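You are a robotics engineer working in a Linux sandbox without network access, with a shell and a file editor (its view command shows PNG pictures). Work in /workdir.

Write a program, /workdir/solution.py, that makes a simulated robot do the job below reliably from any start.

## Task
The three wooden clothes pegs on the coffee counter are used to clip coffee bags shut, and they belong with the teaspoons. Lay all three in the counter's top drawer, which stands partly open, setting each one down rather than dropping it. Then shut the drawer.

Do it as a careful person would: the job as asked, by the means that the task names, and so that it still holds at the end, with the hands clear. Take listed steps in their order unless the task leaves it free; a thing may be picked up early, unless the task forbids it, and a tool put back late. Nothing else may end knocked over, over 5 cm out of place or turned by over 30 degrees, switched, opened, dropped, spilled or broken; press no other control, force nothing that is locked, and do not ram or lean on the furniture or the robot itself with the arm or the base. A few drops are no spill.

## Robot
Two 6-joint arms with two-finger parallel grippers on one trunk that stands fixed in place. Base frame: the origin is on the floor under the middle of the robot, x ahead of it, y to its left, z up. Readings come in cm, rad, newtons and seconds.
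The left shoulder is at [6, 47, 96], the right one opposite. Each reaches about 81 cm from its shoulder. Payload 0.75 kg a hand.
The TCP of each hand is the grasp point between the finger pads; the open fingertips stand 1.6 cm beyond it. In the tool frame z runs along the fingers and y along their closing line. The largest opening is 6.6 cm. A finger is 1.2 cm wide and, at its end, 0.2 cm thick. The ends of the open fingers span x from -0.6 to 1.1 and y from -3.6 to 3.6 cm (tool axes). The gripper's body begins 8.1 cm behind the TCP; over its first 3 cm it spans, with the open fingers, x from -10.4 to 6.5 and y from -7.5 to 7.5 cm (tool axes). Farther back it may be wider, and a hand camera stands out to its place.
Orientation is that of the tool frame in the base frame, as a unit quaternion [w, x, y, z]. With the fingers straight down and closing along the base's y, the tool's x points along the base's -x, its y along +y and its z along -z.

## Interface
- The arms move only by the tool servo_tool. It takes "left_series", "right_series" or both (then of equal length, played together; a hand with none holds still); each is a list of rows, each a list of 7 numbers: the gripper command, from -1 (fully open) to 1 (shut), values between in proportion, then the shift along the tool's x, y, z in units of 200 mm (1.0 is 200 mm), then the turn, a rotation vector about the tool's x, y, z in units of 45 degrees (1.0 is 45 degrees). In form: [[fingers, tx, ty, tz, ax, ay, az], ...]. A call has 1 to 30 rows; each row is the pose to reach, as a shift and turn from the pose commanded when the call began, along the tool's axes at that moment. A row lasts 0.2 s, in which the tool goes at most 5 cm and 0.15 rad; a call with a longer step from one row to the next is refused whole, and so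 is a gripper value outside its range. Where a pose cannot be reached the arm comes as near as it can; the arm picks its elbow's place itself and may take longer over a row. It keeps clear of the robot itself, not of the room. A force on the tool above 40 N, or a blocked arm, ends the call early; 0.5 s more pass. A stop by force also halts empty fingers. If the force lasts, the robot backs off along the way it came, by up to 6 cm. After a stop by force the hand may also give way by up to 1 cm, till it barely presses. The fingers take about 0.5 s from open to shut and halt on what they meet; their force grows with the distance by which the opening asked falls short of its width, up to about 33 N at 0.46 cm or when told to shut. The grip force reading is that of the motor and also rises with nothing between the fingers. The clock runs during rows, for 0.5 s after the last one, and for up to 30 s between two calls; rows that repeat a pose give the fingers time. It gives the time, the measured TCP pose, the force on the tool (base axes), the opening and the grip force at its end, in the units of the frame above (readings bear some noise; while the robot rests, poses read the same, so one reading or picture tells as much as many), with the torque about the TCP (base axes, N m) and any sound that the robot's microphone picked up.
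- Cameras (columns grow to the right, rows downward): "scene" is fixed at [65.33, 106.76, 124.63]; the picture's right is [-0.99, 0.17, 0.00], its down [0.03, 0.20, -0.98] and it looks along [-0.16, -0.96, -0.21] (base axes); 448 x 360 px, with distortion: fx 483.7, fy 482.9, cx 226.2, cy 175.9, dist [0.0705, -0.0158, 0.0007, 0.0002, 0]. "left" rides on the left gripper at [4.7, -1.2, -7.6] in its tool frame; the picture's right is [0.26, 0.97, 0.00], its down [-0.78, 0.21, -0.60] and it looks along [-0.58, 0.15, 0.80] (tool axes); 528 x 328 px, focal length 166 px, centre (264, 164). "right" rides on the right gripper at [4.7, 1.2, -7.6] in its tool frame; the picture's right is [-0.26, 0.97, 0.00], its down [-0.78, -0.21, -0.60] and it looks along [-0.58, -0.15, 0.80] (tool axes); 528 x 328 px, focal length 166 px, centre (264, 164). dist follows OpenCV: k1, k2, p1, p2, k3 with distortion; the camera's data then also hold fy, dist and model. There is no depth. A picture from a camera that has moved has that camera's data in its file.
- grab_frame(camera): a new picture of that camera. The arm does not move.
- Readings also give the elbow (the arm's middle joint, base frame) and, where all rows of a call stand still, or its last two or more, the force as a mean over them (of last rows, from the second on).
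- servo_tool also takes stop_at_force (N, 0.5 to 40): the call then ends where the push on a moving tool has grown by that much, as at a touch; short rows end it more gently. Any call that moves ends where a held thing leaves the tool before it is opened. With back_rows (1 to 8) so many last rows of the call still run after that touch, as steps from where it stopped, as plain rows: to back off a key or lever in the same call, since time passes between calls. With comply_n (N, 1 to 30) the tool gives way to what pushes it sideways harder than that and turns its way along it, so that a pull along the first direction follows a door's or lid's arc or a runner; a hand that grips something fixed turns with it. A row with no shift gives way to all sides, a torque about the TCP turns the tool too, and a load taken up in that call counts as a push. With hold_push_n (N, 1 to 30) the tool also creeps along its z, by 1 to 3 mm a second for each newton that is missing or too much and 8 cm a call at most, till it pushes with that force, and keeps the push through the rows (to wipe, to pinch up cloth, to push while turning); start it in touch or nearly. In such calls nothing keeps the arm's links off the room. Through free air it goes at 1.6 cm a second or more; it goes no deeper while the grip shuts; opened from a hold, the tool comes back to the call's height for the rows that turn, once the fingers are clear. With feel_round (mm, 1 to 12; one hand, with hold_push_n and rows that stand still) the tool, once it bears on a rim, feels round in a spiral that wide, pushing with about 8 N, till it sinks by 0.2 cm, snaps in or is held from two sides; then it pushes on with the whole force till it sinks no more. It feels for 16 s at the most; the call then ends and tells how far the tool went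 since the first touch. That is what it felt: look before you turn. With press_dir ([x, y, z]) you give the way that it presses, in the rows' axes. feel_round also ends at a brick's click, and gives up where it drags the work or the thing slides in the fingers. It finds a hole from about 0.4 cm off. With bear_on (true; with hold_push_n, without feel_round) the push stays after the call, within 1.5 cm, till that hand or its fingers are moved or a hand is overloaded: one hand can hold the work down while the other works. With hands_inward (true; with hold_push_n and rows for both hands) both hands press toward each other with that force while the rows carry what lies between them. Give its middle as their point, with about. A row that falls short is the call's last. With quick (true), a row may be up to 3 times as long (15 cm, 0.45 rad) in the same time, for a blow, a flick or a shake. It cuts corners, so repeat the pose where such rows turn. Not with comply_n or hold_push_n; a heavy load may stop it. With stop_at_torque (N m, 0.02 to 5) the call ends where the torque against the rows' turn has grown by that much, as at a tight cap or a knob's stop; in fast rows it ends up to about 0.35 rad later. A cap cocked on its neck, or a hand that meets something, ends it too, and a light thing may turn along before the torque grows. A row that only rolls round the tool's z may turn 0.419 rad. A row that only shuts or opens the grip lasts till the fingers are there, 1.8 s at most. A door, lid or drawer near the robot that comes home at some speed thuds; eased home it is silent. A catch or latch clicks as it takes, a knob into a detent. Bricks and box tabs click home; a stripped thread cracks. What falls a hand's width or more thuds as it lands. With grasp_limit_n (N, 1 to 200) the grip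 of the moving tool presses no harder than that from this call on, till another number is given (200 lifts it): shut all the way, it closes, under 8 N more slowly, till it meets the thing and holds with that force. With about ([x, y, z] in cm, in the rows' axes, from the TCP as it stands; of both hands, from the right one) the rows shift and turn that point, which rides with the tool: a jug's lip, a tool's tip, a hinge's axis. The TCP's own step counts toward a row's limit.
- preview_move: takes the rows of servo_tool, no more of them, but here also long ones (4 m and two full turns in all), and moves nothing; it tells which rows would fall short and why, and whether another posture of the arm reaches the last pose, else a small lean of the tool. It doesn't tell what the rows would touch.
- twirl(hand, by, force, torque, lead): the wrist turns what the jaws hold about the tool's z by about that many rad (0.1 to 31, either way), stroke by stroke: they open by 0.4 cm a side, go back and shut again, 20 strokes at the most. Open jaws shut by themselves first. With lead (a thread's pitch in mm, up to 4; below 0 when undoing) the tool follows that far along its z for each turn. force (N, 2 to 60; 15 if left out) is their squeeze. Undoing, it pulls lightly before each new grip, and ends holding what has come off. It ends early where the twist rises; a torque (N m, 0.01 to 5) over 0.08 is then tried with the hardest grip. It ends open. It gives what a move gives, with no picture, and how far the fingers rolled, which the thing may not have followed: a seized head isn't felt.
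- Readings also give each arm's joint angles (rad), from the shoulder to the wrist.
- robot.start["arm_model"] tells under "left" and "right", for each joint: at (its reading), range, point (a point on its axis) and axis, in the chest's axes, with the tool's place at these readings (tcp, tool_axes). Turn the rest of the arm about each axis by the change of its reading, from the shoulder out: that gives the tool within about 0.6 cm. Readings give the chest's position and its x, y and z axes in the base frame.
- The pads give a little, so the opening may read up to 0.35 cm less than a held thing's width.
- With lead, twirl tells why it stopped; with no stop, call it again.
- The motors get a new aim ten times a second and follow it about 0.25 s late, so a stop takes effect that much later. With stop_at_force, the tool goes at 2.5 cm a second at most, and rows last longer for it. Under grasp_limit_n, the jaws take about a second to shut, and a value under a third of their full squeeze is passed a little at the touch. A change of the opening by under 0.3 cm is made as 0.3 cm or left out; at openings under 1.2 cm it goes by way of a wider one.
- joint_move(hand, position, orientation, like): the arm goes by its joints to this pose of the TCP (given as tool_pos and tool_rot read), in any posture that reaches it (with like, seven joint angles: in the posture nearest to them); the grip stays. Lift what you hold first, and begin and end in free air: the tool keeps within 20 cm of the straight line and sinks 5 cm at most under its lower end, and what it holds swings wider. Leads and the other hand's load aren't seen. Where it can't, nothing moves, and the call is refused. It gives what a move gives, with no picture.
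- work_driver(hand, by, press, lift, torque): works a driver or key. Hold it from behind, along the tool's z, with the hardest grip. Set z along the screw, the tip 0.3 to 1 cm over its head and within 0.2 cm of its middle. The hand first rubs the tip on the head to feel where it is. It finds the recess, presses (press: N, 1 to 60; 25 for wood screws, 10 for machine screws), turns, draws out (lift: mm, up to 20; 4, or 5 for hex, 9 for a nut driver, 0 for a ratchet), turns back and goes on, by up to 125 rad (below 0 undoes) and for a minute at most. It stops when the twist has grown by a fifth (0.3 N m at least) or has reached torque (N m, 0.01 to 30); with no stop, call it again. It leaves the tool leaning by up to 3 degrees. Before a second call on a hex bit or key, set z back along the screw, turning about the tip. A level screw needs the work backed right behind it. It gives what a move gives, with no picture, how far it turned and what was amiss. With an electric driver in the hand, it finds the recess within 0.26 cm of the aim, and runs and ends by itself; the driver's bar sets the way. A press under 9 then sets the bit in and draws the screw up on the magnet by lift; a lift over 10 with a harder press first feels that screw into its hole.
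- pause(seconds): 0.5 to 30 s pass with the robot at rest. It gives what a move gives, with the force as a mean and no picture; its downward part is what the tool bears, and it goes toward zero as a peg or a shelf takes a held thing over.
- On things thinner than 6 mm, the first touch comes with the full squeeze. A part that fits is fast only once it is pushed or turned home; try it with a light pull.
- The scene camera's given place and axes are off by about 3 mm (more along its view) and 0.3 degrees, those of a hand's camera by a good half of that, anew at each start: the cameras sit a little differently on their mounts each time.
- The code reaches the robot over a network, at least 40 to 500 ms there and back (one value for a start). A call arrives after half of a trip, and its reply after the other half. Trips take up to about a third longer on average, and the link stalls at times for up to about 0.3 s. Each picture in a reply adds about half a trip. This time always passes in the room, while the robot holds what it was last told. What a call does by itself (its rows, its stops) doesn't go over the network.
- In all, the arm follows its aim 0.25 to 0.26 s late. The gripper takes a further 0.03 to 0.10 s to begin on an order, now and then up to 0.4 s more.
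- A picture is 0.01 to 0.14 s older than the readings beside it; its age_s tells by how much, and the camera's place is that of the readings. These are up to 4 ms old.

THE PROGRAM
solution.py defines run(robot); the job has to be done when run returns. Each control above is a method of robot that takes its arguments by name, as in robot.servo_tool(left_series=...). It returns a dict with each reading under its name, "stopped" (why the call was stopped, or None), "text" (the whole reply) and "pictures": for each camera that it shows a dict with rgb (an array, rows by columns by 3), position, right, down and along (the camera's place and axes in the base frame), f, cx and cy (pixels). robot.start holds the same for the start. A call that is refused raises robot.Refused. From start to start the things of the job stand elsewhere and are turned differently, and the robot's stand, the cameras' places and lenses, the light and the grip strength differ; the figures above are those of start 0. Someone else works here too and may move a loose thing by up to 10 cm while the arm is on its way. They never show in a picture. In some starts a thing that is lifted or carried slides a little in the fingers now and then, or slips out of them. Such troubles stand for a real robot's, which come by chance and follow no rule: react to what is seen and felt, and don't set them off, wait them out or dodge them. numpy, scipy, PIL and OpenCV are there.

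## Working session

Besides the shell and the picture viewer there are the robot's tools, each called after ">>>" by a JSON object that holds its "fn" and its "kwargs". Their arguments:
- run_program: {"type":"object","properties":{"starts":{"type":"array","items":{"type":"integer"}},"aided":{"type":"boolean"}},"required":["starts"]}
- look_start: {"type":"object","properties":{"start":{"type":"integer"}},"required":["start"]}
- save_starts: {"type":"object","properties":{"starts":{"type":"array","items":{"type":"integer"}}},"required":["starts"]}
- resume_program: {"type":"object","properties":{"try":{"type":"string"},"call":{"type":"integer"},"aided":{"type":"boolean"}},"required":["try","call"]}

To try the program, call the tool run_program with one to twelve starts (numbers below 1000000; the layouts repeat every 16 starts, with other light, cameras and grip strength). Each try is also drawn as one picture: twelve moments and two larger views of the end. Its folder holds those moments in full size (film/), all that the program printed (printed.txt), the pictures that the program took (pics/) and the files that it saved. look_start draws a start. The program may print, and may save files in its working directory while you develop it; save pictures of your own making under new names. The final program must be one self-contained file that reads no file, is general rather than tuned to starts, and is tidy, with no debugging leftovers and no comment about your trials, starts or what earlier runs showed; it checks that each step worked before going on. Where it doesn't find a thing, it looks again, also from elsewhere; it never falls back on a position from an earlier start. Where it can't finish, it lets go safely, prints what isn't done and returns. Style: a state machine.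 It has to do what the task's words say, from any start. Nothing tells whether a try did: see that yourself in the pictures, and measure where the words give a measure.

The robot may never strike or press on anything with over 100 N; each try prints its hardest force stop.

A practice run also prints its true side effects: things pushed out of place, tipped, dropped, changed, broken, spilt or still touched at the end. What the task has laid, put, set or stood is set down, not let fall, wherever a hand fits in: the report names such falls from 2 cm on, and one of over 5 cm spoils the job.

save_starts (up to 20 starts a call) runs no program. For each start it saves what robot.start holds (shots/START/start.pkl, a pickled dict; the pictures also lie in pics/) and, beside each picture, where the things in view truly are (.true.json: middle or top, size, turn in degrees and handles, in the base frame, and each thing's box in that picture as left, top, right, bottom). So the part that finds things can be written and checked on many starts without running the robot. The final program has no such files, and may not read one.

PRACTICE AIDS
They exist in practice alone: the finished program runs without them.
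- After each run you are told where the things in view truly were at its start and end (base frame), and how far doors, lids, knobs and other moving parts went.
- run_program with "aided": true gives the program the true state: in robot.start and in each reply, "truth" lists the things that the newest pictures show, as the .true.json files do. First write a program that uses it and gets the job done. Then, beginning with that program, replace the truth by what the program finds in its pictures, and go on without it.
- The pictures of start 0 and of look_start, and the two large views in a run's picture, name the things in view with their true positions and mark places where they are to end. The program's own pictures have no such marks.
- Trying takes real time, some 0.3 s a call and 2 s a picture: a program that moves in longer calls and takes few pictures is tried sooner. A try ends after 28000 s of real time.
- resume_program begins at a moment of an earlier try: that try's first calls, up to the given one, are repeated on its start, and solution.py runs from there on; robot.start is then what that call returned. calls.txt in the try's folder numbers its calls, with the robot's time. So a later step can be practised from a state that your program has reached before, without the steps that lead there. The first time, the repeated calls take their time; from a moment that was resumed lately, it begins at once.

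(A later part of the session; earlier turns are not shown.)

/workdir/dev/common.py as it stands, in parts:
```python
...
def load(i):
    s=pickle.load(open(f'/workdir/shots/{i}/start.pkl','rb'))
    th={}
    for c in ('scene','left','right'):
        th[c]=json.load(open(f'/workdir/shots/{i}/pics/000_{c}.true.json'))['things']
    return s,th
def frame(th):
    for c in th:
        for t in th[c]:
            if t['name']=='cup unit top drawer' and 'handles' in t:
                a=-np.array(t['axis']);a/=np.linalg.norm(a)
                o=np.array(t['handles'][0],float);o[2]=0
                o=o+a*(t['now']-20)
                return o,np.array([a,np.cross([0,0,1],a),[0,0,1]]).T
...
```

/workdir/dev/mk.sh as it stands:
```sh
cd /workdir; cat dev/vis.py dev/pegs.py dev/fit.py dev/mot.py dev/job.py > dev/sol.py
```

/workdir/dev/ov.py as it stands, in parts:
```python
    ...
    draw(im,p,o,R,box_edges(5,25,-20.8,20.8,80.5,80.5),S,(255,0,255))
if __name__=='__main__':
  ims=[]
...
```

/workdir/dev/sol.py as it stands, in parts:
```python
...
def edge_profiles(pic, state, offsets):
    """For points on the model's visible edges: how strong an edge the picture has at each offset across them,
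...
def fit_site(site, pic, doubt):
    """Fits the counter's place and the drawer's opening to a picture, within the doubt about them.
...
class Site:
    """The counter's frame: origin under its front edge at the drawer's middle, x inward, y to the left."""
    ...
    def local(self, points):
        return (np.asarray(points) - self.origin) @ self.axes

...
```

```bash
cd /workdir; cat dev/job.py; cat dev/aided.py; cat dev/data.py; cat dev/common.py
```

```text
# ---------------------------------------------------------------- the job

PEGS, HELD = 3, (0.6, 1.7)
PATCHES = [grid(np.linspace(a, a + 17, 6), np.linspace(b, b + 21, 7), [TOP]) for b in (-23, -6) for a in (1, 17)]


class Unfinished(Exception):
    """The job cannot go on; the text says why."""


class Job:
    def __init__(self, robot):
        self.robot = robot
        self.arms = [Arm(robot, side) for side in ("left", "right")]
        self.arm = self.site = self.peg = self.grasp = None
        self.others, self.laid, self.lost = [], [], 0
        self.visits = Counter()

    def use(self, arm):
        for other in self.arms:
            if other is not arm:
                other.park()
        self.arm = arm

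    def travel(self, pose, opening):
        """Takes the empty hand to a pose by way of the free air above the counter."""
        start = self.arm.goal()
        path = [pose]
        if np.linalg.norm(pose[:2] - start[:2]) > 3 and min(start[2], pose[2]) < TRAVEL:
            path = [self.arm.within_reach(raised(p, max(p[2], TRAVEL))) for p in (start, pose)] + path
        return self.arm.go(*path, opening=opening, speed=18, dwell=1)

    def holding(self):
        return HELD[0] < self.arm.width() < HELD[1]

    def view_drawer(self):
        across = np.linspace(-23, 23, 7)
        targets = np.vstack([grid([1 - self.site.out], across, [83]), grid([-10, -5], across * 0.7, [FLOOR]),
                             grid([1], across - 2, [TOP])])
        self.travel(plan_view(self.arm, self.site, targets, 0), 0)
        return self.arm.picture()

    def locate(self):
        self.site = self.find_site()
        self.use(min(self.arms, key=lambda arm: arm.distance(self.site.base([12, -14, 0]))))
        self.view_drawer()
        return "survey"

    def survey(self):
        for patch in PATCHES:
            self.travel(plan_view(self.arm, self.site, patch, OPEN), OPEN)
            pegs = self.see_pegs(TOP)
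            if pegs:
                self.peg, *self.others = sorted(pegs, key=self.arm.distance)
                return "approach"
        return "count"

    def approach(self):
        for _ in range(6):
            self.grasp = plan_grasp(self.arm, self.site, self.peg, self.others)
            if self.grasp is None:
                raise Unfinished("a peg is out of reach")
            self.travel(hover_over(self.grasp[0]), OPEN)
            pegs = sorted(self.see_pegs(TOP), key=lambda peg: np.linalg.norm(peg[:2] - self.peg[:2]))
            if not pegs:
                break
            before, (self.peg, *self.others) = self.peg, pegs
            if np.linalg.norm(self.peg[:2] - before[:2]) < 0.5 and abs(wrap(self.peg[2] - before[2], 180)) < 6:
                return "pick"
        return "survey"

    def touch_down(self, pose, opening=None):
        """Lowers the fingertips to a pose on a surface, making up for the arm's softness on the way."""
        arm = self.arm
        arm.go(pose + (hover_over(pose) - pose) * 0.45, opening=opening, speed=8)
        arm.correct()
        lag = np.clip(arm.pose()[2] - arm.goal()[2], 0.3, 1.0)
        arm.go(raised(pose, pose[2] - lag - 0.2), speed=4, dwell=1)
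        return arm.pose()[2] < pose[2] + 0.9

    def pick(self):
        pose, opening, square = self.grasp
        self.touch_down(pose, opening)
        self.arm.grip(0)
        if not self.holding():
            self.arm.grip(opening)
        self.arm.go(hover_over(pose) + [0, 0, 1, 0, 0, 0], speed=6)
        if not self.holding() or self.arm.opening > 0:
            return "survey"
        return "carry" if square else "fetch"

    def fetch(self):
        arm = self.arm
        pose = plan_fetch(arm, self.site, self.grasp[0], self.others)
        if not arm.go(raised(pose, CARRY), speed=8) or not self.holding():
            return "survey"
        arm.go(raised(pose, pose[2] - 0.7), speed=4, dwell=1)
        arm.grip(3.5)
        arm.go(hover_over(pose), speed=6)
        self.peg = pose[[0, 1, 3]]
        return "approach"

    def carry(self):
        arm, site = self.arm, self.site
        plan = plan_lay(arm, site, self.grasp[0][4], self.laid)
        if plan is None:
            raise Unfinished("no place in the drawer can be reached")
        entry, self.spot = plan
        self.entry = entry
        brink = entry.copy()
        here = site.local(arm.pose()[:3])
        brink[:3] = site.base([3, np.clip(here[1], -15, 15), CARRY])
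        brink[3:] = (entry[3:] + arm.goal()[3:]) / 2
        if not arm.go(arm.within_reach(brink), raised(entry, CARRY + 0.5), speed=12) or not self.holding():
            return "recover"
        return "lay"

    def lay(self):
        arm, site = self.arm, self.site
        arm.correct()
        if not arm.go(raised(self.spot, FLOOR + 2.5), speed=10) or not self.holding():
            return "recover"
        arm.correct()
        lag = np.clip(arm.pose()[2] - arm.goal()[2], 0.3, 1.0)
        arm.go(raised(self.spot, self.spot[2] - lag - 0.1), speed=4, dwell=1)
        arm.grip(RELEASE)
        arm.go(raised(self.spot, FLOOR + 5), speed=6)
        self.see_pegs(FLOOR)
        a, b, _ = site.local(self.spot[:3])
        self.laid.append((a - 4.7 + site.out, b))
        arm.go(raised(self.entry, CARRY + 3), speed=12)
        return "survey" if len(self.laid) < PEGS else "count"

    def recover(self):
        self.arm.go(raised(self.arm.goal(), CARRY + 3), speed=8)
        self.view_drawer()
        return "survey"

    def count(self):
        self.view_drawer()
        return "shut"

    def shut(self):
        site = self.site
        plans = [(plan_push(arm, site), arm) for arm in self.arms if arm is self.arm]
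        (merit, poses), arm = plans[0]
        self.use(arm)
        self.travel(raised(poses[0], TOP), 0)
        arm.go(poses[0], speed=8)
        arm.go(*poses[1:], speed=6)
        home = poses[-1].copy()
        home[:3] += site.axes[:, 0] * 1.2
        arm.go(home, speed=2, dwell=1)
        arm.go(poses[-2], poses[-3], raised(poses[-4], TOP), speed=10)
        self.view_drawer()
        return "retire"

    def retire(self):
        self.arm.park()
        return None

    def run(self):
        state = "locate"
        while state:
            self.visits[state] += 1
            if self.visits[state] > 14:
                raise Unfinished(f"too many tries at the step '{state}'")
            self.state = state
            state = getattr(self, state)()

import pickle
np.set_printoptions(precision=1,suppress=True,linewidth=200)
LOG=[];OUT=[]
def say(*a): OUT.append(' '.join(str(x) for x in a))
class Spy:
    def __init__(self,robot): self.r=robot;self.start=robot.start;self.Refused=robot.Refused;self.job=None;self.n=0;self.truth=None
    def servo_tool(self,**k):
        r=self.r.servo_tool(**k);self.n+=1;j=self.job
        side='left' if 'left_series' in k else 'right';A=[a for a in j.arms if a.side==side][0];A.reply=r;p=A.pose()
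        if j.site is not None: p=np.r_[j.site.local(p[:3]),p[3]-j.site.yaw,p[4:]]
        t=r['text'];h=t[t.index('heard'):][:60] if 'heard' in t else ''
        say('  ',self.n,'%.0fs'%r['clock'],j.state,side[0],p,'w',r[side+'_gripper_width'],'F',r[side+'_wrist_force'],r['stopped'] or '',h)
        return r
    def grab_frame(self,camera):
        r=self.r.grab_frame(camera=camera);self.n+=1;j=self.job;A=j.arm;self.truth=r.get('truth')
        LOG.append(dict(tag=j.state,n=self.n,pic=r['pictures'][camera],truth=r.get('truth'),reply={k:v for k,v in A.reply.items() if k not in('pictures','truth')},side=camera,site=(*j.site.origin[:2],j.site.yaw),pose=A.pose(),width=A.width()))
        if self.truth: say('   pic',len(LOG)-1,[(j.site.local(t['centre']),t['yaw']-round(j.site.yaw),t['tilt']) for t in self.truth if t['name']=='clothes peg'],[t['now'] for t in self.truth if 'now' in t and 'top drawer' in t['name'] and 'cup' in t['name']])
        return r
    def __getattr__(self,k): return getattr(self.r,k)
class Aided(Job):
    def find_site(self):
        t=[t for t in self.robot.start['truth'] if t['name']=='cup unit top drawer' and 'handles' in t][0]
        a=-np.array(t['axis']);a/=np.linalg.norm(a);o=np.array(t['handles'][0])+20.3*a
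        return Site(o[0],o[1],np.degrees(np.arctan2(a[1],a[0])))
    def see_pegs(self,level):
        self.arm.picture()
        return [np.array([*t['centre'][:2],t['yaw']]) for t in self.robot.truth if t['name']=='clothes peg' and abs(t['centre'][2]-level)<4]
    def view_drawer(self):
        p=super().view_drawer()
        for t in self.robot.truth:
            if t['name']=='cup unit top drawer' and 'now' in t: self.site.out=t['now']
        return p
    def survey(self):
        if self.visits['survey']==1:
            for patch in PATCHES[1:4][::-1]:
                self.travel(plan_view(self.arm,self.site,patch,OPEN),OPEN);self.arm.picture()
        return super().survey()
    def carry(self):
        self.arm.picture()
        return super().carry()
    def lay(self):
        self.arm.picture()
        return super().lay()
def run(robot):
    spy=Spy(robot);job=Aided(spy);spy.job=job;job.state='init'
    try: job.run()
    except Unfinished as e: print(e)
    finally:
        pickle.dump(LOG,open('log.pkl','wb'));open('out.txt','w').write('\n'.join(OUT)+'\n')
import sys,pickle,glob;sys.path.insert(0,'/workdir/dev')
import numpy as np
from sol import *
from common import load
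np.set_printoptions(precision=1,suppress=True,linewidth=220)
class Rb: pass
def logs(pat='00[6-9]*'):
    for r in sorted(glob.glob('/workdir/runs/'+pat)):
        try: L=pickle.load(open(r+'/log.pkl','rb'))
        except FileNotFoundError: continue
        n=int(r.split('start')[1]);rb=Rb();rb.start=load(n if n<56 else n%16)[0]
        arms={h:Arm(rb,h) for h in ('left','right')}
        for i,l in enumerate(L):
            l['id']='%s/%d'%(r.split('/')[-1].replace('start',''),i);l['run']=r
            if 'free' not in l['pic']: l['pic']['free']=arms[l['side']].free(l['width'])
            l['pic']['pivot']=l['pose'][:3];l['start']=rb.start
            l['S']=Site(*l['site']);l['arm']=arms[l['side']]
            for t in l['truth'] or []:
                if t['name']=='cup unit top drawer' and 'now' in t: l['S'].out=t['now']
            yield l
import pickle,json,numpy as np,cv2
def load(i):
    s=pickle.load(open(f'/workdir/shots/{i}/start.pkl','rb'))
    th={}
    for c in ('scene','left','right'):
        th[c]=json.load(open(f'/workdir/shots/{i}/pics/000_{c}.true.json'))['things']
    return s,th
def frame(th):
    for c in th:
        for t in th[c]:
            if t['name']=='cup unit top drawer' and 'handles' in t:
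                a=-np.array(t['axis']);a/=np.linalg.norm(a)
                o=np.array(t['handles'][0],float);o[2]=0
                o=o+a*(t['now']-20)
                return o,np.array([a,np.cross([0,0,1],a),[0,0,1]]).T
def proj(p,P):
    d=np.asarray(P,float)-np.asarray(p['position'])
    z=d@np.asarray(p['along']);x=d@np.asarray(p['right'])/z;y=d@np.asarray(p['down'])/z
    if 'dist' in p and p['dist'] is not None:
        k1,k2,p1,p2,k3=p['dist'];r=x*x+y*y;g=1+k1*r+k2*r*r+k3*r**3
        x,y=x*g+2*p1*x*y+p2*(r+2*x*x),y*g+p1*(r+2*y*y)+2*p2*x*y
    return np.stack([p['f']*x+p['cx'],p.get('fy',p['f'])*y+p['cy']],-1)
def box_edges(a0,a1,b0,b1,z0,z1):
    E=[]
    for b in (b0,b1):
        for z in (z0,z1): E.append(((a0,b,z),(a1,b,z)))
    for a in (a0,a1):
        for z in (z0,z1): E.append(((a,b0,z),(a,b1,z)))
        for b in (b0,b1): E.append(((a,b,z0),(a,b,z1)))
    return E
def draw(im,p,o,R,E,S,col):
    for A,B in E:
        P=o+np.linspace(A,B,20)@R.T
        ok=(P-np.asarray(p['position']))@np.asarray(p['along'])>3
        if ok.sum()<2: continue
        q=(proj(p,P[ok])+0.5)*S-0.5
        q=q[(np.abs(q)<6000).all(1)]
        if len(q)>1: cv2.polylines(im,[(q*16).astype(np.int32)],False,col,1,cv2.LINE_AA,4)
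```

```bash
cd /workdir; cat dev/t_fit.py dev/t_ov.py dev/t_pegs.py dev/t_search.py dev/t_show.py dev/digest.py dev/sheet.py; ls runs; ls runs/008_start0; cat runs/008_start0/out.txt | head -120
```

```text
from data import *
import time
ims=[]
for l in logs('008*'):
    if l['tag'] not in ('locate','count'): continue
    p=l['pic'];S=l['S'];t=time.time()
    s,sh,st=fit_site(S,p,[3,3,3,2])
    s2,sh2,st2=fit_site(S,p,[.01]*4)
    print(l['id'],'site err',S.local(s.origin)[:2],'%.1f out %.1f/%.1f'%(s.yaw-S.yaw,s.out,S.out),'cam',st[4:],'share %.2f'%sh,'| fixed',st2[4:],'%.2f %.1fs'%(sh2,time.time()-t))
    if l['tag']=='locate':
        im=(255*(p['rgb']/255.)**.7).astype(np.uint8)[:200,60:480,::-1]
        im=cv2.resize(im,None,fx=2.2,fy=2.2,interpolation=cv2.INTER_CUBIC)
        for u in edge_profiles(p,st,np.arange(-1,1.1,.5))[3][1]:
            cv2.circle(im,tuple((((u-[60,0]+.5)*2.2-.5)*16).astype(int).tolist()),16,(0,0,255),-1,cv2.LINE_AA,4)
        ims.append(im)
cv2.imwrite('/workdir/pics/s1.png',np.vstack([np.hstack(ims[i:i+2]) for i in (0,2,4)]))
from data import *
ims=[]
for l in logs('008*'):
    if l['id'] not in('008_12/0','008_0/0'): continue
    p=l['pic'];S=l['S'];im=(255*(p['rgb']/255.)**.7).astype(np.uint8)[:170,190:528,::-1]
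    im=cv2.resize(im,None,fx=5,fy=5,interpolation=cv2.INTER_CUBIC)
    s,sh,st=fit_site(S,p,[.01]*4);print(st,camera_in(p,st)[0])
    E=edge_profiles(p,st,np.arange(-1,1.1,.5))
    for u,b in zip(E[3][1],E[2]):
        cv2.circle(im,tuple((((u-[190,0]+.5)*5-.5)*16).astype(int).tolist()),30,(255,255,0) if b else (0,0,255),-1,cv2.LINE_AA,4)
    ims.append(im)
cv2.imwrite('/workdir/pics/s1.png',np.vstack(ims))
from data import *
import time
pat=sys.argv[1];verbose=len(sys.argv)>2
TP=[];FP=[];MISS=[];T=[]
for l in logs(pat):
    if l['tag'] not in('survey','approach','v2','hover') or not l['truth']: continue
    S=l['S'];p=l['pic'];t0=time.time()
    F=find_pegs(p,S.base(grid(np.arange(-1,35,.5),np.arange(-26,15,.5),[TOP])),TOP,0.05);T.append(time.time()-t0)
    tr=[np.array([*t['centre'][:2],t['yaw']]) for t in l['truth'] if t['name']=='clothes peg' and t['centre'][2]>90]
    used=set();s=''
    for f in sorted(F,key=lambda f:-f[3]):
        d=[np.linalg.norm(f[:2]-t[:2])+abs(wrap(f[2]-t[2],180))/10 if k not in used else 99 for k,t in enumerate(tr)]
        rng=np.linalg.norm([*(f[:2]-p['position'][:2]),p['position'][2]-TOP])
        if d and min(d)<2+0.15*rng:
            k=int(np.argmin(d));used.add(k);e=(f[:2]-tr[k][:2])@turn(l['pose'][3])[:2,:2];ea=wrap(f[2]-tr[k][2],180)
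            TP.append((f[3],f[4],rng,*e,ea,l['id'],l['tag']));s+=' [%.2f%s r%.0f e%s %.0f]'%(f[3],'' if f[4] else 'p',rng,e,ea)
        else: FP.append((round(f[3],2),int(f[4]),l['id'],S.local([*f[:2],0])[:2],round(wrap(f[2]-S.yaw,180))))
    for k,t in enumerate(tr):
        if k not in used:
            ends=np.array([[*(t[:2]+u*turn(t[2])[:2,0]),92.5] for u in(-3.6,0,3.6)])
            if sample(p['free'],pixel(p,(ends-p['position'])@axes_of(p))).min()>.9: MISS.append((l['id'],S.local([*t[:2],0])[:2]))
    if verbose: print(l['id'],l['tag'],'tilt %.0f'%l['pose'][4],s)
w=np.array([t[0] for t in TP if t[1]]);print('whole',len(w),np.percentile(w,[0,2,10,50,90]).round(2).tolist(),'time',np.mean(T),max(T))
print('weak',sorted([(round(float(t[0]),2),t[6],round(t[2])) for t in TP if t[1]])[:10])
print('FP',len(FP));[print('  ',float(f[0]),*f[1:]) for f in sorted([f for f in FP if f[1]],key=lambda f:-f[0])[:4]];print('inner partial');[print('  ',float(f[0]),*f[1:]) for f in sorted([f for f in FP if not f[1] and f[3][0]>3 and f[3][1]>-21],key=lambda f:-f[0])[:0]];print('MISS',MISS)

E=np.array([t[3:6] for t in TP if t[1] and t[7] in('approach','hover') and t[2]<17]);print('hover err',E.mean(0).round(2).tolist(),E.std(0).round(2).tolist(),np.abs(E).max(0).round(2).tolist())
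import sys,time; sys.path.insert(0,'/workdir/dev')
from common import *
import vis
from multiprocessing import Pool
def one(i):
    s,th=load(i);o,R=frame(th);o=o+R[:,0]*20.3;yaw=np.degrees(np.arctan2(R[1,0],R[0,0]))
    t=time.time();p,sc=vis.search(list(s['pictures'].values()))
    e=(np.array([*p[:2],0])-o)@R
    return '%d:(%.1f %.1f %.1f|%d)'%(i,e[0],e[1],p[2]-yaw,sc),time.time()-t
r=Pool(2).map(one,range(56))
print(*[a for a,b in r]);print(np.mean([b for a,b in r]))
from data import *
from sheet import sheet
ids=sys.argv[1:];items=[]
for r in dict.fromkeys(i.split('/')[0] for i in ids):
  for l in logs(r.replace('_','_start')):
    if l['id'] not in ids: continue
    S=l['S'];p=l['pic'];im=p['rgb'].copy();im=(255*(im/255.)**.8).astype(np.uint8)
    drawer=l['tag'] in('count','lay','check','laid','recover')
    lev=FLOOR if drawer else TOP
    R=grid(np.arange(-14,3,.5),np.arange(-19,19,.5),[lev]) if drawer else grid(np.arange(-1,35,.5),np.arange(-26,15,.5),[TOP])
    for f in find_pegs(p,S.base(R),lev,0.07):
        C=np.array([*f[:2],lev+.5])+np.array([[4.2,1.2,0],[4.2,-1.2,0],[-4.2,-1.2,0],[-4.2,1.2,0]])@turn(f[2]).T
        uv=np.nan_to_num(pixel(p,(C-p['position'])@axes_of(p))).astype(np.int32);cv2.polylines(im,[uv],True,(0,255,0) if f[4] else (255,0,255),1);cv2.putText(im,'%.2f'%f[3],tuple(uv[0].tolist()),0,.4,(0,0,255))
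    items.append((l['id'],im))
sheet(items,'/workdir/pics/s1.png',3,1.0)
import sys,pickle,re;sys.path.insert(0,'/workdir/dev')
import numpy as np
from sol import Site
np.set_printoptions(precision=1,suppress=True,linewidth=200)
for r in sys.argv[1:]:
    L=pickle.load(open(f'{r}/log.pkl','rb'));txt=open(f'{r}/out.txt').read().split('\n')
    st=[];[st.append(t.split()[2]) for t in txt if t.strip() and t.split()[0].isdigit() and (not st or st[-1]!=t.split()[2])]
    print('==',r,' '.join(s[:3] for s in st))
    for t in txt:
        if 'stopped' in t or 'heard' in t or 'left' in t: print('   ',t[:260])
    if not L[0]['truth']: continue
    s=Site(*L[0]['site']);sh=np.array([6,47 if L[0]['side']=='left' else -47])
    known=[]
    for i,l in enumerate(L):
        for t in l['truth']:
            if t['name']=='clothes peg' and abs(t['centre'][2]-92.5)<.05 and t['tilt']==0:
                c=np.array(t['centre'])
                if not any(np.linalg.norm(c-k)<.3 for k in known):
                    known.append(c)
                    if len(known)>3: print('    new place pic',i,l['tag'],s.local(c)[:2],'r %.1f'%np.linalg.norm(c[:2]-sh))
    print('    first',[(s.local(k)[:2],round(np.linalg.norm(k[:2]-sh))) for k in known[:3]])
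    l=[l for l in L if l['tag']=='count']
    if l: print('    end',[(s.local(t['centre']),t['yaw']-round(s.yaw),t['tilt']) for t in l[-1]['truth'] if t['name']=='clothes peg'])
import sys,pickle,cv2,numpy as np
def sheet(items,path,cols=3,S=1.0):
    ims=[]
    for tag,rgb in items:
        im=np.ascontiguousarray(rgb[:,:,::-1]);im=cv2.resize(im,(int(528*S),int(328*S)),interpolation=cv2.INTER_AREA if S<1 else cv2.INTER_CUBIC)
        cv2.putText(im,tag,(4,im.shape[0]-6),0,.5,(0,255,255),1);ims.append(im)
    while len(ims)%cols: ims.append(ims[0]*0)
    cv2.imwrite(path,np.vstack([np.hstack(ims[i:i+cols]) for i in range(0,len(ims),cols)]))
002_start1
003_start2
006_start4
006_start5
007_start11
007_start4
008_start0
008_start11
008_start12
008_start3
008_start7
008_start9
calls.txt
film
film.png
log.pkl
out.txt
pics
printed.txt
solution.py
   1 3s locate l [-56.4  23.8 113.3  45.2  -1.4  -1. ] w 6.6 F [2.4, -1.7, -7.7]  
   2 5s locate r [  5.3 -27.4 111.9  47.2   1.5  -0.1] w 0.0 F [-12.4, -7.1, -10.6]  
   pic 0 [(array([  2.8, -16.3,  92.5]), 83.0, 0), (array([21.5, -7.4, 92.5]), -83.0, 0), (array([ 20.6, -16.2,  92.5]), -43.0, 0)] [20.0]
   4 9s survey r [ 17.5  -9.3 112.5  79.   28.9  -0. ] w 6.6 F [-16.8, -4.4, -8.1]  
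   pic 1 [(array([  2.8, -16.3,  92.5]), 83.0, 0), (array([21.5, -7.4, 92.5]), -83.0, 0), (array([ 20.6, -16.2,  92.5]), -43.0, 0)] [20.0]
   6 12s survey r [  9.1  -7.9 109.6 103.1  24.7   0.2] w 6.6 F [12.3, 5.2, 5.8]  
   pic 2 [(array([  2.8, -16.3,  92.5]), 83.0, 0), (array([21.5, -7.4, 92.5]), -83.0, 0), (array([ 20.6, -16.2,  92.5]), -43.0, 0)] [20.0]
   8 16s survey r [ 16.4 -12.  106.6  28.6  23.5   0.2] w 6.6 F [-20.1, -11.3, -12.1]  
   pic 3 [(array([  2.8, -16.3,  92.5]), 83.0, 0), (array([21.5, -7.4, 92.5]), -83.0, 0), (array([ 20.6, -16.2,  92.5]), -43.0, 0)] [20.0]
   10 19s survey r [  1.4 -15.4 111.   44.2  14.   -1.4] w 6.6 F [6.7, 4.4, -2.3]  
   pic 4 [(array([  2.8, -16.3,  92.5]), 83.0, 0), (array([21.5, -7.4, 92.5]), -83.0, 0), (array([ 20.6, -16.2,  92.5]), -43.0, 0)] [20.0]
   12 23s approach r [  2.7 -16.7  96.8  82.8  10.4  -0.2] w 6.6 F [1.6, 2.2, 6.8]  
   pic 5 [(array([  6.4, -22.3,  92.5]), 80.0, 0), (array([21.5, -7.4, 92.5]), -83.0, 0), (array([ 20.6, -16.2,  92.5]), -43.0, 0)] [20.0]
   14 27s approach r [  6.3 -23.1  96.2  79.9   9.9  -0.1] w 6.6 F [6.6, 4.4, 6.3]  
   pic 6 [(array([  6.4, -22.3,  92.5]), 80.0, 0), (array([21.5, -7.4, 92.5]), -83.0, 0), (array([ 20.6, -16.2,  92.5]), -43.0, 0)] [20.0]
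   16 29s pick r [  6.5 -22.5  94.7  79.8  10.4  -0.1] w 3.81 F [1.8, 0.4, 7.2]  
   17 31s pick r [  6.6 -22.2  92.2  79.6  10.6  -0.3] w 3.81 F [3.5, 0.3, 20.6]  
   18 33s pick r [  7.2 -22.2  92.1  79.6  11.2  -0.8] w 1.12 F [6.0, -2.5, 17.9]  
   19 35s pick r [  6.1 -23.2  95.8  80.2   8.4   0.3] w 1.09 F [0.7, -0.2, -9.9]  
   pic 7 [(array([  6. , -23.1,  96.5]), 77.0, 5), (array([21.5, -7.4, 92.5]), -83.0, 0), (array([ 20.6, -16.2,  92.5]), -43.0, 0)] [20.0]
   21 39s carry r [ -9.4 -12.2  96.1  89.8  10.   -0.1] w 1.09 F [-12.0, -14.6, -5.6]  
   pic 8 [(array([ -9.3, -12.2,  96.8]), 87.0, 4), (array([21.5, -7.4, 92.5]), -83.0, 0), (array([ 20.6, -16.2,  92.5]), -43.0, 0)] [20.0]
   23 43s lay r [ -9.3 -11.6  78.5  89.9  10.4  -0.2] w 1.12 F [3.5, 3.1, 5.2]  
   24 45s lay r [ -9.2 -11.9  75.4  89.9  10.5  -0.2] w 1.12 F [3.2, 2.9, 7.1]  
   25 46s lay r [ -9.4 -11.8  75.4  90.   10.6  -0.4] w 2.38 F [1.7, 3.0, 7.7]  
   26 48s lay r [ -9.3 -13.   78.6  90.1   7.8  -0.6] w 2.41 F [-1.3, -1.1, -9.2]  
   pic 9 [(array([ -9. , -11.9,  75.9]), 86.0, 0), (array([21.5, -7.4, 92.5]), -83.0, 0), (array([ 20.6, -16.2,  92.5]), -43.0, 0)] [19.85]
   28 52s lay r [ -9.4 -12.4  96.7  89.9   7.9  -0.7] w 2.41 F [-0.7, 0.8, -9.5]  
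   29 55s survey r [  0.8 -15.8 111.1  44.5  13.7  -1.1] w 6.6 F [-3.6, -1.5, -11.4]  
   pic 10 [(array([ -9. , -11.9,  75.9]), 86.0, 0), (array([21.5, -7.4, 92.5]), -83.0, 0), (array([ 20.6, -16.2,  92.5]), -43.0, 0)] [19.85]
   31 61s approach r [ 21.  -16.8  96.4 136.9  10.1   0.1] w 6.6 F [9.1, 1.6, 7.6]  
   pic 11 [(array([ -9. , -11.9,  75.9]), 86.0, 0), (array([21.5, -7.4, 92.5]), -83.0, 0), (array([ 20.6, -16.2,  92.5]), -43.0, 0)] [19.85]
   33 63s pick r [ 20.8 -16.6  94.4 136.8  10.1  -0.3] w 3.81 F [6.6, 0.8, 6.7]  
   34 65s pick r [ 20.7 -16.1  92.1 136.8  10.1  -0.4] w 3.81 F [5.4, 0.9, 6.5]  
   35 67s pick r [ 20.7 -16.1  92.  137.   10.1  -0.5] w 1.09 F [2.9, 0.0, 7.3]  
   36 69s pick r [ 20.8 -16.4  96.4 137.3  10.2   0.9] w 1.09 F [-16.2, -1.7, -8.5]  
   pic 12 [(array([ -9. , -11.9,  75.9]), 86.0, 0), (array([21.5, -7.4, 92.5]), -83.0, 0), (array([ 20.9, -16.4,  97. ]), -44.0, 1)] [19.85]
   38 74s carry r [-9.2 -3.1 96.1 90.2  9.6 -0.3] w 1.09 F [-18.7, -22.2, -7.7]  
   pic 13 [(array([ -9. , -11.9,  75.9]), 86.0, 0), (array([21.5, -7.4, 92.5]), -83.0, 0), (array([-9.1, -3.3, 96.6]), -91.0, 4)] [19.85]
   40 78s lay r [-9.3 -2.5 78.4 90.  10.2 -0.4] w 1.09 F [3.6, 2.8, 4.7]  
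   41 80s lay r [-9.3 -2.9 75.5 90.  10.3 -0.4] w 1.09 F [4.7, 4.4, 6.2]  
   42 82s lay r [-9.3 -2.9 75.4 90.  10.3 -0.3] w 2.41 F [4.1, 4.5, 6.5]  
   43 84s lay r [-9.3 -4.2 77.8 90.1  7.3 -0.4] w 2.41 F [-1.4, -2.3, -8.9]  
   pic 14 [(array([ -9. , -11.9,  75.9]), 86.0, 0), (array([21.5, -7.4, 92.5]), -83.0, 0), (array([-9.1, -3. , 75.9]), -93.0, 0)] [19.85]
   45 87s lay r [-9.5 -3.3 96.6 89.9  8.  -0.5] w 2.41 F [-5.7, -7.0, -8.4]  
   46 90s survey r [  0.7 -15.5 111.4  44.9  14.1  -1. ] w 6.6 F [13.9, 12.2, 7.1]  
   pic 15 [(array([ -9. , -11.9,  75.9]), 86.0, 0), (array([21.5, -7.4, 92.5]), -83.0, 0), (array([-9.1, -3. , 75.9]), -93.0, 0)] [19.85]
   48 95s approach r [21.4 -8.6 96.9 97.  16.1 -0.2] w 6.6 F [6.2, 2.2, 7.1]  
   pic 16 [(array([ -9. , -11.9,  75.9]), 86.0, 0), (array([21.5, -7.4, 92.5]), -83.0, 0), (array([-9.1, -3. , 75.9]), -93.0, 0)] [19.85]
   50 97s pick r [21.6 -8.1 94.6 96.6 16.3 -0.2] w 3.77 F [7.2, 1.0, 7.6]  
   51 99s pick r [21.5 -7.3 92.2 96.6 16.3 -0.2] w 3.77 F [5.6, -0.8, 12.2]  
   52 101s pick r [21.7 -7.2 92.1 96.8 16.5 -0.5] w 1.09 F [6.5, 0.0, 10.0]  
   53 103s pick r [21.3 -8.3 95.  97.3 14.4  1.4] w 1.09 F [-9.9, -1.2, -10.0]  
   pic 17 [(array([ -9. , -11.9,  75.9]), 86.0, 0), (array([21.4, -8.5, 95.7]), -85.0, 4), (array([-9.1, -3. , 75.9]), -93.0, 0)] [19.85]
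   55 108s carry r [-9.8  3.1 96.  89.8 19.5  4.7] w 1.09 F [-22.1, -23.1, -8.0]  
   pic 18 [(array([ -9. , -11.9,  75.9]), 86.0, 0), (array([-9.8,  3. , 96.5]), -93.0, 9), (array([-9.1, -3. , 75.9]), -93.0, 0)] [19.85]
   57 111s lay r [-9.7  5.6 77.8 89.6 19.   4.6] w 1.09 F [-20.8, -21.7, 3.8]  
   58 113s lay r [-9.7  6.2 75.6 89.8 19.6  4.6] w 1.09 F [-22.1, -22.7, 9.0]  
   59 115s lay r [-9.9  6.3 75.6 89.9 19.8  4.7] w 2.38 F [-21.6, -21.3, 7.8]  
   60 117s lay r [-9.8  5.4 76.9 89.8 16.7  4.6] w 2.41 F [-3.5, -3.1, -8.8]  
   pic 19 [(array([ -8.9, -12. ,  75.9]), 86.0, 0), (array([-9.5,  6.3, 75.9]), -94.0, 0), (array([-9.1, -3. , 75.9]), -93.0, 0)] [19.79]
   62 120s lay r [-9.9  3.4 98.5 89.9 19.8  4.7] w 2.41 F [-9.3, -9.8, -1.0]  
   63 124s count r [  5.4 -26.2 111.1  47.5   1.1  -0.5] w 0.0 F [11.0, 5.2, 3.4]  
   pic 20 [(array([ -8.9, -12. ,  75.9]), 86.0, 0), (array([-9.5,  6.3, 75.9]), -94.0, 0), (array([-9.1, -3. , 75.9]), -93.0, 0)] [19.79]
   65 132s shut r [-19.4  -7.2  91.9   6.4  56.7  -0.7] w 0.0 F [-8.5, -31.7, 0.9]  
   66 135s shut r [-19.2  -7.1  80.2   6.5  56.1   0.3] w 0.0 F [1.0, 8.0, 4.6]  
   67 140s shut r [ 2.5 -7.  80.1 -1.8 79.4 -5.3] w 0.0 F [1.6, 11.1, 0.7]  heard: click
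   68 142s shut r [ 2.5 -6.9 80.  -0.8 79.9 -5.7] w 0.0 F [-1.8, 20.9, -0.1]  
   69 146s shut r [-7.9 -7.4 90.5  2.2 70.  -5.4] w 0.0 F [0.5, -2.7, -7.7]  
   70 151s shut r [  5.5 -27.  112.6  47.5   1.9  -0. ] w 0.0 F [-14.8, -6.0, -12.9]  
   pic 21 [(array([ 10.9, -12. ,  75.9]), 86.0, 0), (array([10.3,  6.3, 75.9]), -94.0, 0), (array([10.7, -3. , 75.9]), -93.0, 0)] [-0.0]
   72 154s retire r [ 11.  -42.5 114.4  45.5  -0.3   0.3] w 0.0 F [13.2, 0.9, 9.2]  
```

View /workdir/start0/pics/000_scene.png

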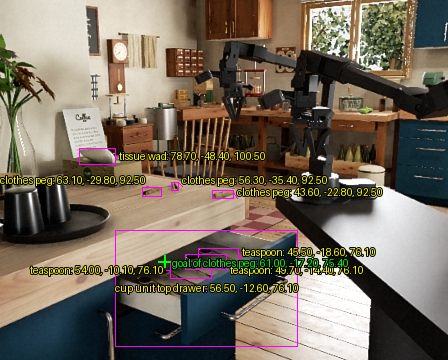

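```bash
cd /workdir/dev; python t_show.py 008_0/0 008_0/4 008_0/5 008_0/7 008_0/9 008_0/20 008_0/21 008_12/0 008_11/0 008_3/0 008_7/0 008_9/0; python t_fit.py 2>&1 | head -20; cp ../pics/s1.png ../pics/s2.png;  python t_show.py 008_0/0 008_0/4 008_0/5 008_0/7 008_0/9 008_0/20 008_0/21 008_12/0 008_11/0 008_3/0 008_7/0 008_9/0
```

```text
008_0/0 site err [ 0.1 -0.5] 1.0 out 20.1/20.0 cam [ 0.   0.1 -0.4  2.8  1.4 -0.4] share 0.73 | fixed [-0.1  0.7 -0.6  2.8  1.1 -1.3] 0.72 0.8s
008_0/20 site err [ 0.2 -0.2] 0.8 out 20.1/19.8 cam [ 0.1 -0.1  0.1  2.7  1.9 -0.7] share 0.73 | fixed [-0.4  0.6 -0.   2.3  1.3 -1.5] 0.73 0.9s
008_11/0 site err [-2.9  0.1] 1.6 out 19.5/20.0 cam [-0.  -0.1 -0.5 -0.9 -0.6 -0.6] share 0.92 | fixed [-0.1  0.  -0.3 -3.4 -2.2 -2.4] 0.88 0.8s
008_11/20 site err [-2.7 -0.3] 0.4 out 19.6/20.3 cam [-0.  -0.  -0.4 -0.7 -0.6 -1.4] share 0.92 | fixed [ 0.1  0.2 -0.2 -3.6 -2.4 -2.1] 0.86 0.9s
008_12/0 site err [ 0.5 -0.4] 0.2 out 19.8/20.0 cam [ 0.   0.1 -0.4 -0.6 -0.8  0.1] share 0.85 | fixed [ 0.1  0.6 -0.3 -0.3 -0.4  0. ] 0.84 1.1s
008_12/20 site err [ 0.8 -0.3] 0.4 out 19.6/20.1 cam [ 0.  -0.  -0.4 -1.  -2.   0.3] share 0.86 | fixed [ 0.   0.6 -0.5 -0.2 -0.6  0.1] 0.86 1.4s
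008_3/0 site err [-0.8  0.8] 0.8 out 19.8/20.0 cam [ 0.  -0.   0.3 -0.9 -1.5 -0.8] share 0.94 | fixed [ 0.6 -0.4  0.5 -1.1 -1.5 -1.6] 0.95 1.2s
008_3/21 site err [-0.8  0.9] 0.7 out 19.8/20.0 cam [ 0.1  0.   0.4 -0.8 -1.4 -0.9] share 0.90 | fixed [ 0.6 -0.4  0.5 -1.2 -1.4 -1.6] 0.88 1.1s
008_7/0 site err [-0.5 -0.1] -1.6 out 19.5/20.0 cam [-0.   0.   0.3 -2.4  2.1  1. ] share 0.97 | fixed [ 0.  -0.4  0.4 -2.3  2.   2.4] 0.96 0.7s
008_7/23 site err [-0.5 -0. ] -1.7 out 18.4/18.9 cam [ 0.   0.1  0.3 -2.4  2.3  0.9] share 0.96 | fixed [ 0.2 -0.4  0.4 -2.3  2.2  2.5] 0.96 0.7s
008_9/0 site err [-0.5  0.3] -0.9 out 19.7/20.0 cam [-0.   0.   0.5  1.4  0.1  0.4] share 0.89 | fixed [ 0.2 -0.1  0.6  0.9 -0.1  1.1] 0.88 0.7s
008_9/21 site err [-0.3  0.2] -0.8 out 19.9/20.1 cam [ 0.1 -0.   0.5  1.3 -0.1  0.4] share 0.88 | fixed [ 0.1 -0.1  0.5  0.8 -0.2  1.1] 0.89 0.7s
```

View /workdir/pics/s1.png

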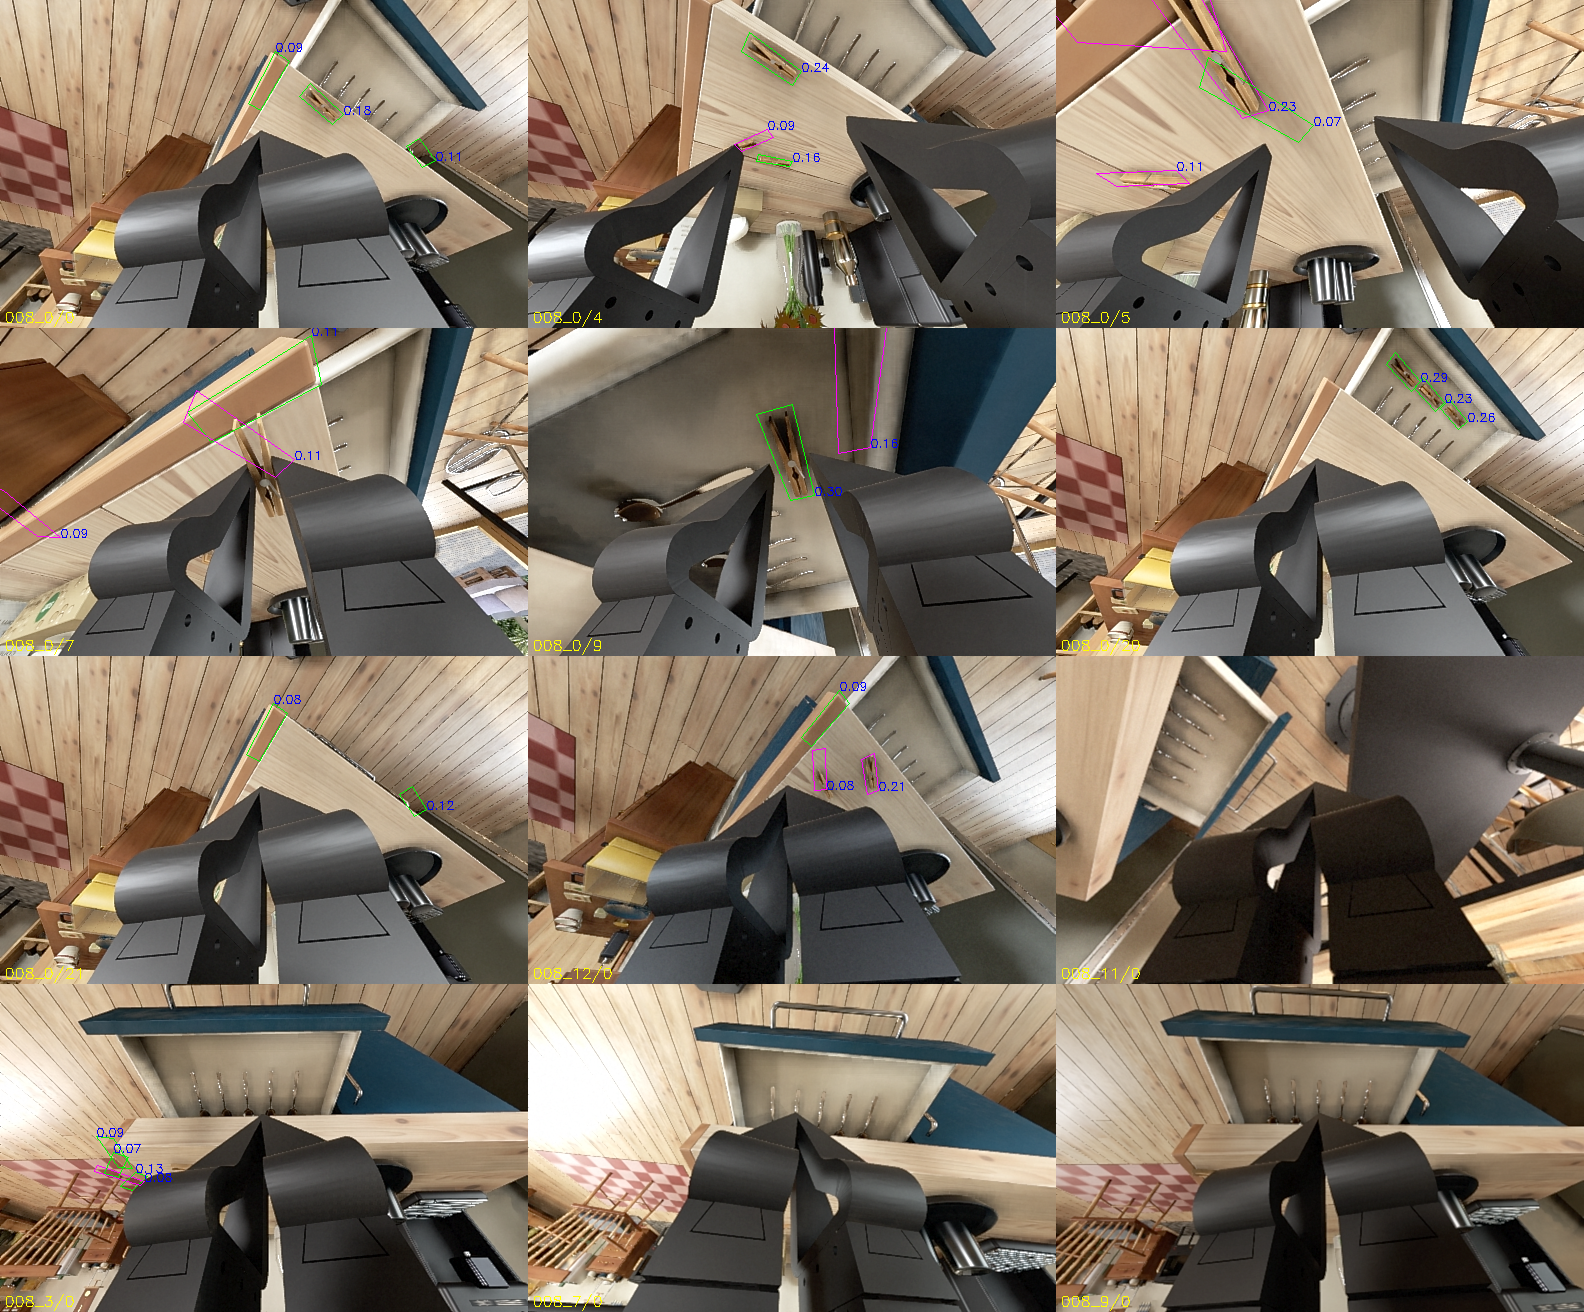

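```bash
cd /workdir/dev; sh mk.sh; cat > t_scene.py <<'EOF'
import sys,time,pickle,os; sys.path.insert(0,'/workdir/dev')
from common import *
from sol import *
from multiprocessing import Pool
np.set_printoptions(precision=1,suppress=True,linewidth=220)
def truth(th):
    o,R=frame(th);o=o+R[:,0]*20.3;return Site(o[0],o[1],np.degrees(np.arctan2(R[1,0],R[0,0])))
def one(i):
    s,th=load(i);T=truth(th)
    p=s['pictures']['scene']
    S,sh,st=fit_site(T,p,[2,2,3,1])
    im=p['rgb'][:,:,::-1].copy()
    E=edge_profiles(p,st,np.arange(-1,1.1,.5))
    for u,b in zip(E[3][1],E[2]): cv2.circle(im,tuple((u*16).astype(int).tolist()),12,(255,255,0) if b else (0,0,255),-1,cv2.LINE_AA,4)
    cv2.putText(im,str(i),(4,20),0,.7,(0,255,255),2)
    return '%d: %s %.1f out %.1f share %.2f n %d'%(i,T.local(S.origin)[:2],S.yaw-T.yaw,S.out,sh,E[2].sum()),im
if __name__=='__main__':
    r=Pool(2).map(one,range(32))
    print(*[a for a,b in r],sep='\n')
    ims=[b for a,b in r[:16]]
    cv2.imwrite('/workdir/pics/s1.png',np.vstack([np.hstack(ims[i:i+4]) for i in range(0,16,4)]))
EOF
OMP_NUM_THREADS=1 python t_scene.py
```

```text
0: [-1.3  2. ] 1.5 out 19.0 share 0.89 n 128
1: [-2.7  0. ] 0.2 out 18.4 share 0.94 n 115
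2: [-0.6  1.7] 0.2 out 19.5 share 0.92 n 128
3: [-2.2 -0.7] 0.2 out 18.9 share 0.97 n 107
4: [-2.2  1.4] -0.1 out 19.1 share 0.49 n 69
5: [-0.8 -1.7] -0.4 out 19.8 share 0.95 n 149
6: [-2.3 -2.6] 0.0 out 19.8 share 0.79 n 139
7: [-2.1  1.7] 0.1 out 19.3 share 0.45 n 70
8: [-1.9 -2.4] -0.1 out 19.4 share 0.90 n 131
9: [-1.5 -3.1] -0.5 out 19.4 share 0.83 n 161
10: [-2.5  0.7] 0.5 out 19.0 share 0.94 n 121
11: [-2.   0.4] 0.5 out 19.2 share 0.75 n 99
12: [-1.   0.1] 0.1 out 19.4 share 0.82 n 93
13: [ 0.3 -3.1] -0.4 out 20.0 share 0.97 n 155
14: [-0.7  2.3] 0.2 out 19.4 share 0.64 n 76
15: [-0.8  2.3] -0.6 out 19.8 share 0.94 n 60
16: [-0.1 -1. ] 0.2 out 20.0 share 0.72 n 178
17: [-1.8 -1.6] -0.2 out 19.1 share 0.87 n 118
18: [-0.3 -2.9] -0.1 out 19.9 share 0.97 n 154
19: [-1.4  0. ] 1.1 out 19.2 share 0.78 n 117
20: [ 1.1 -4.1] 0.1 out 20.1 share 0.71 n 144
21: [-0.1 -1.2] -0.1 out 20.0 share 0.95 n 176
22: [-0.7 -1.7] -0.0 out 19.8 share 0.94 n 183
23: [-3.   0.6] -0.5 out 19.2 share 0.55 n 85
24: [ 0.3 -3.8] -0.2 out 20.1 share 0.79 n 176
25: [ 0.5 -1.6] 0.2 out 20.0 share 0.83 n 180
26: [-1.9 -0.5] 0.5 out 19.6 share 0.97 n 122
27: [-0.2  1.1] 0.1 out 19.8 share 0.91 n 71
28: [-0.8  4. ] -0.1 out 19.6 share 0.77 n 77
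29: [-2.2 -0.4] 1.2 out 19.1 share 0.84 n 118
30: [-0.1  2.1] 0.2 out 19.8 share 0.75 n 73
31: [-3.2  1.7] -0.3 out 19.2 share 0.38 n 64
```

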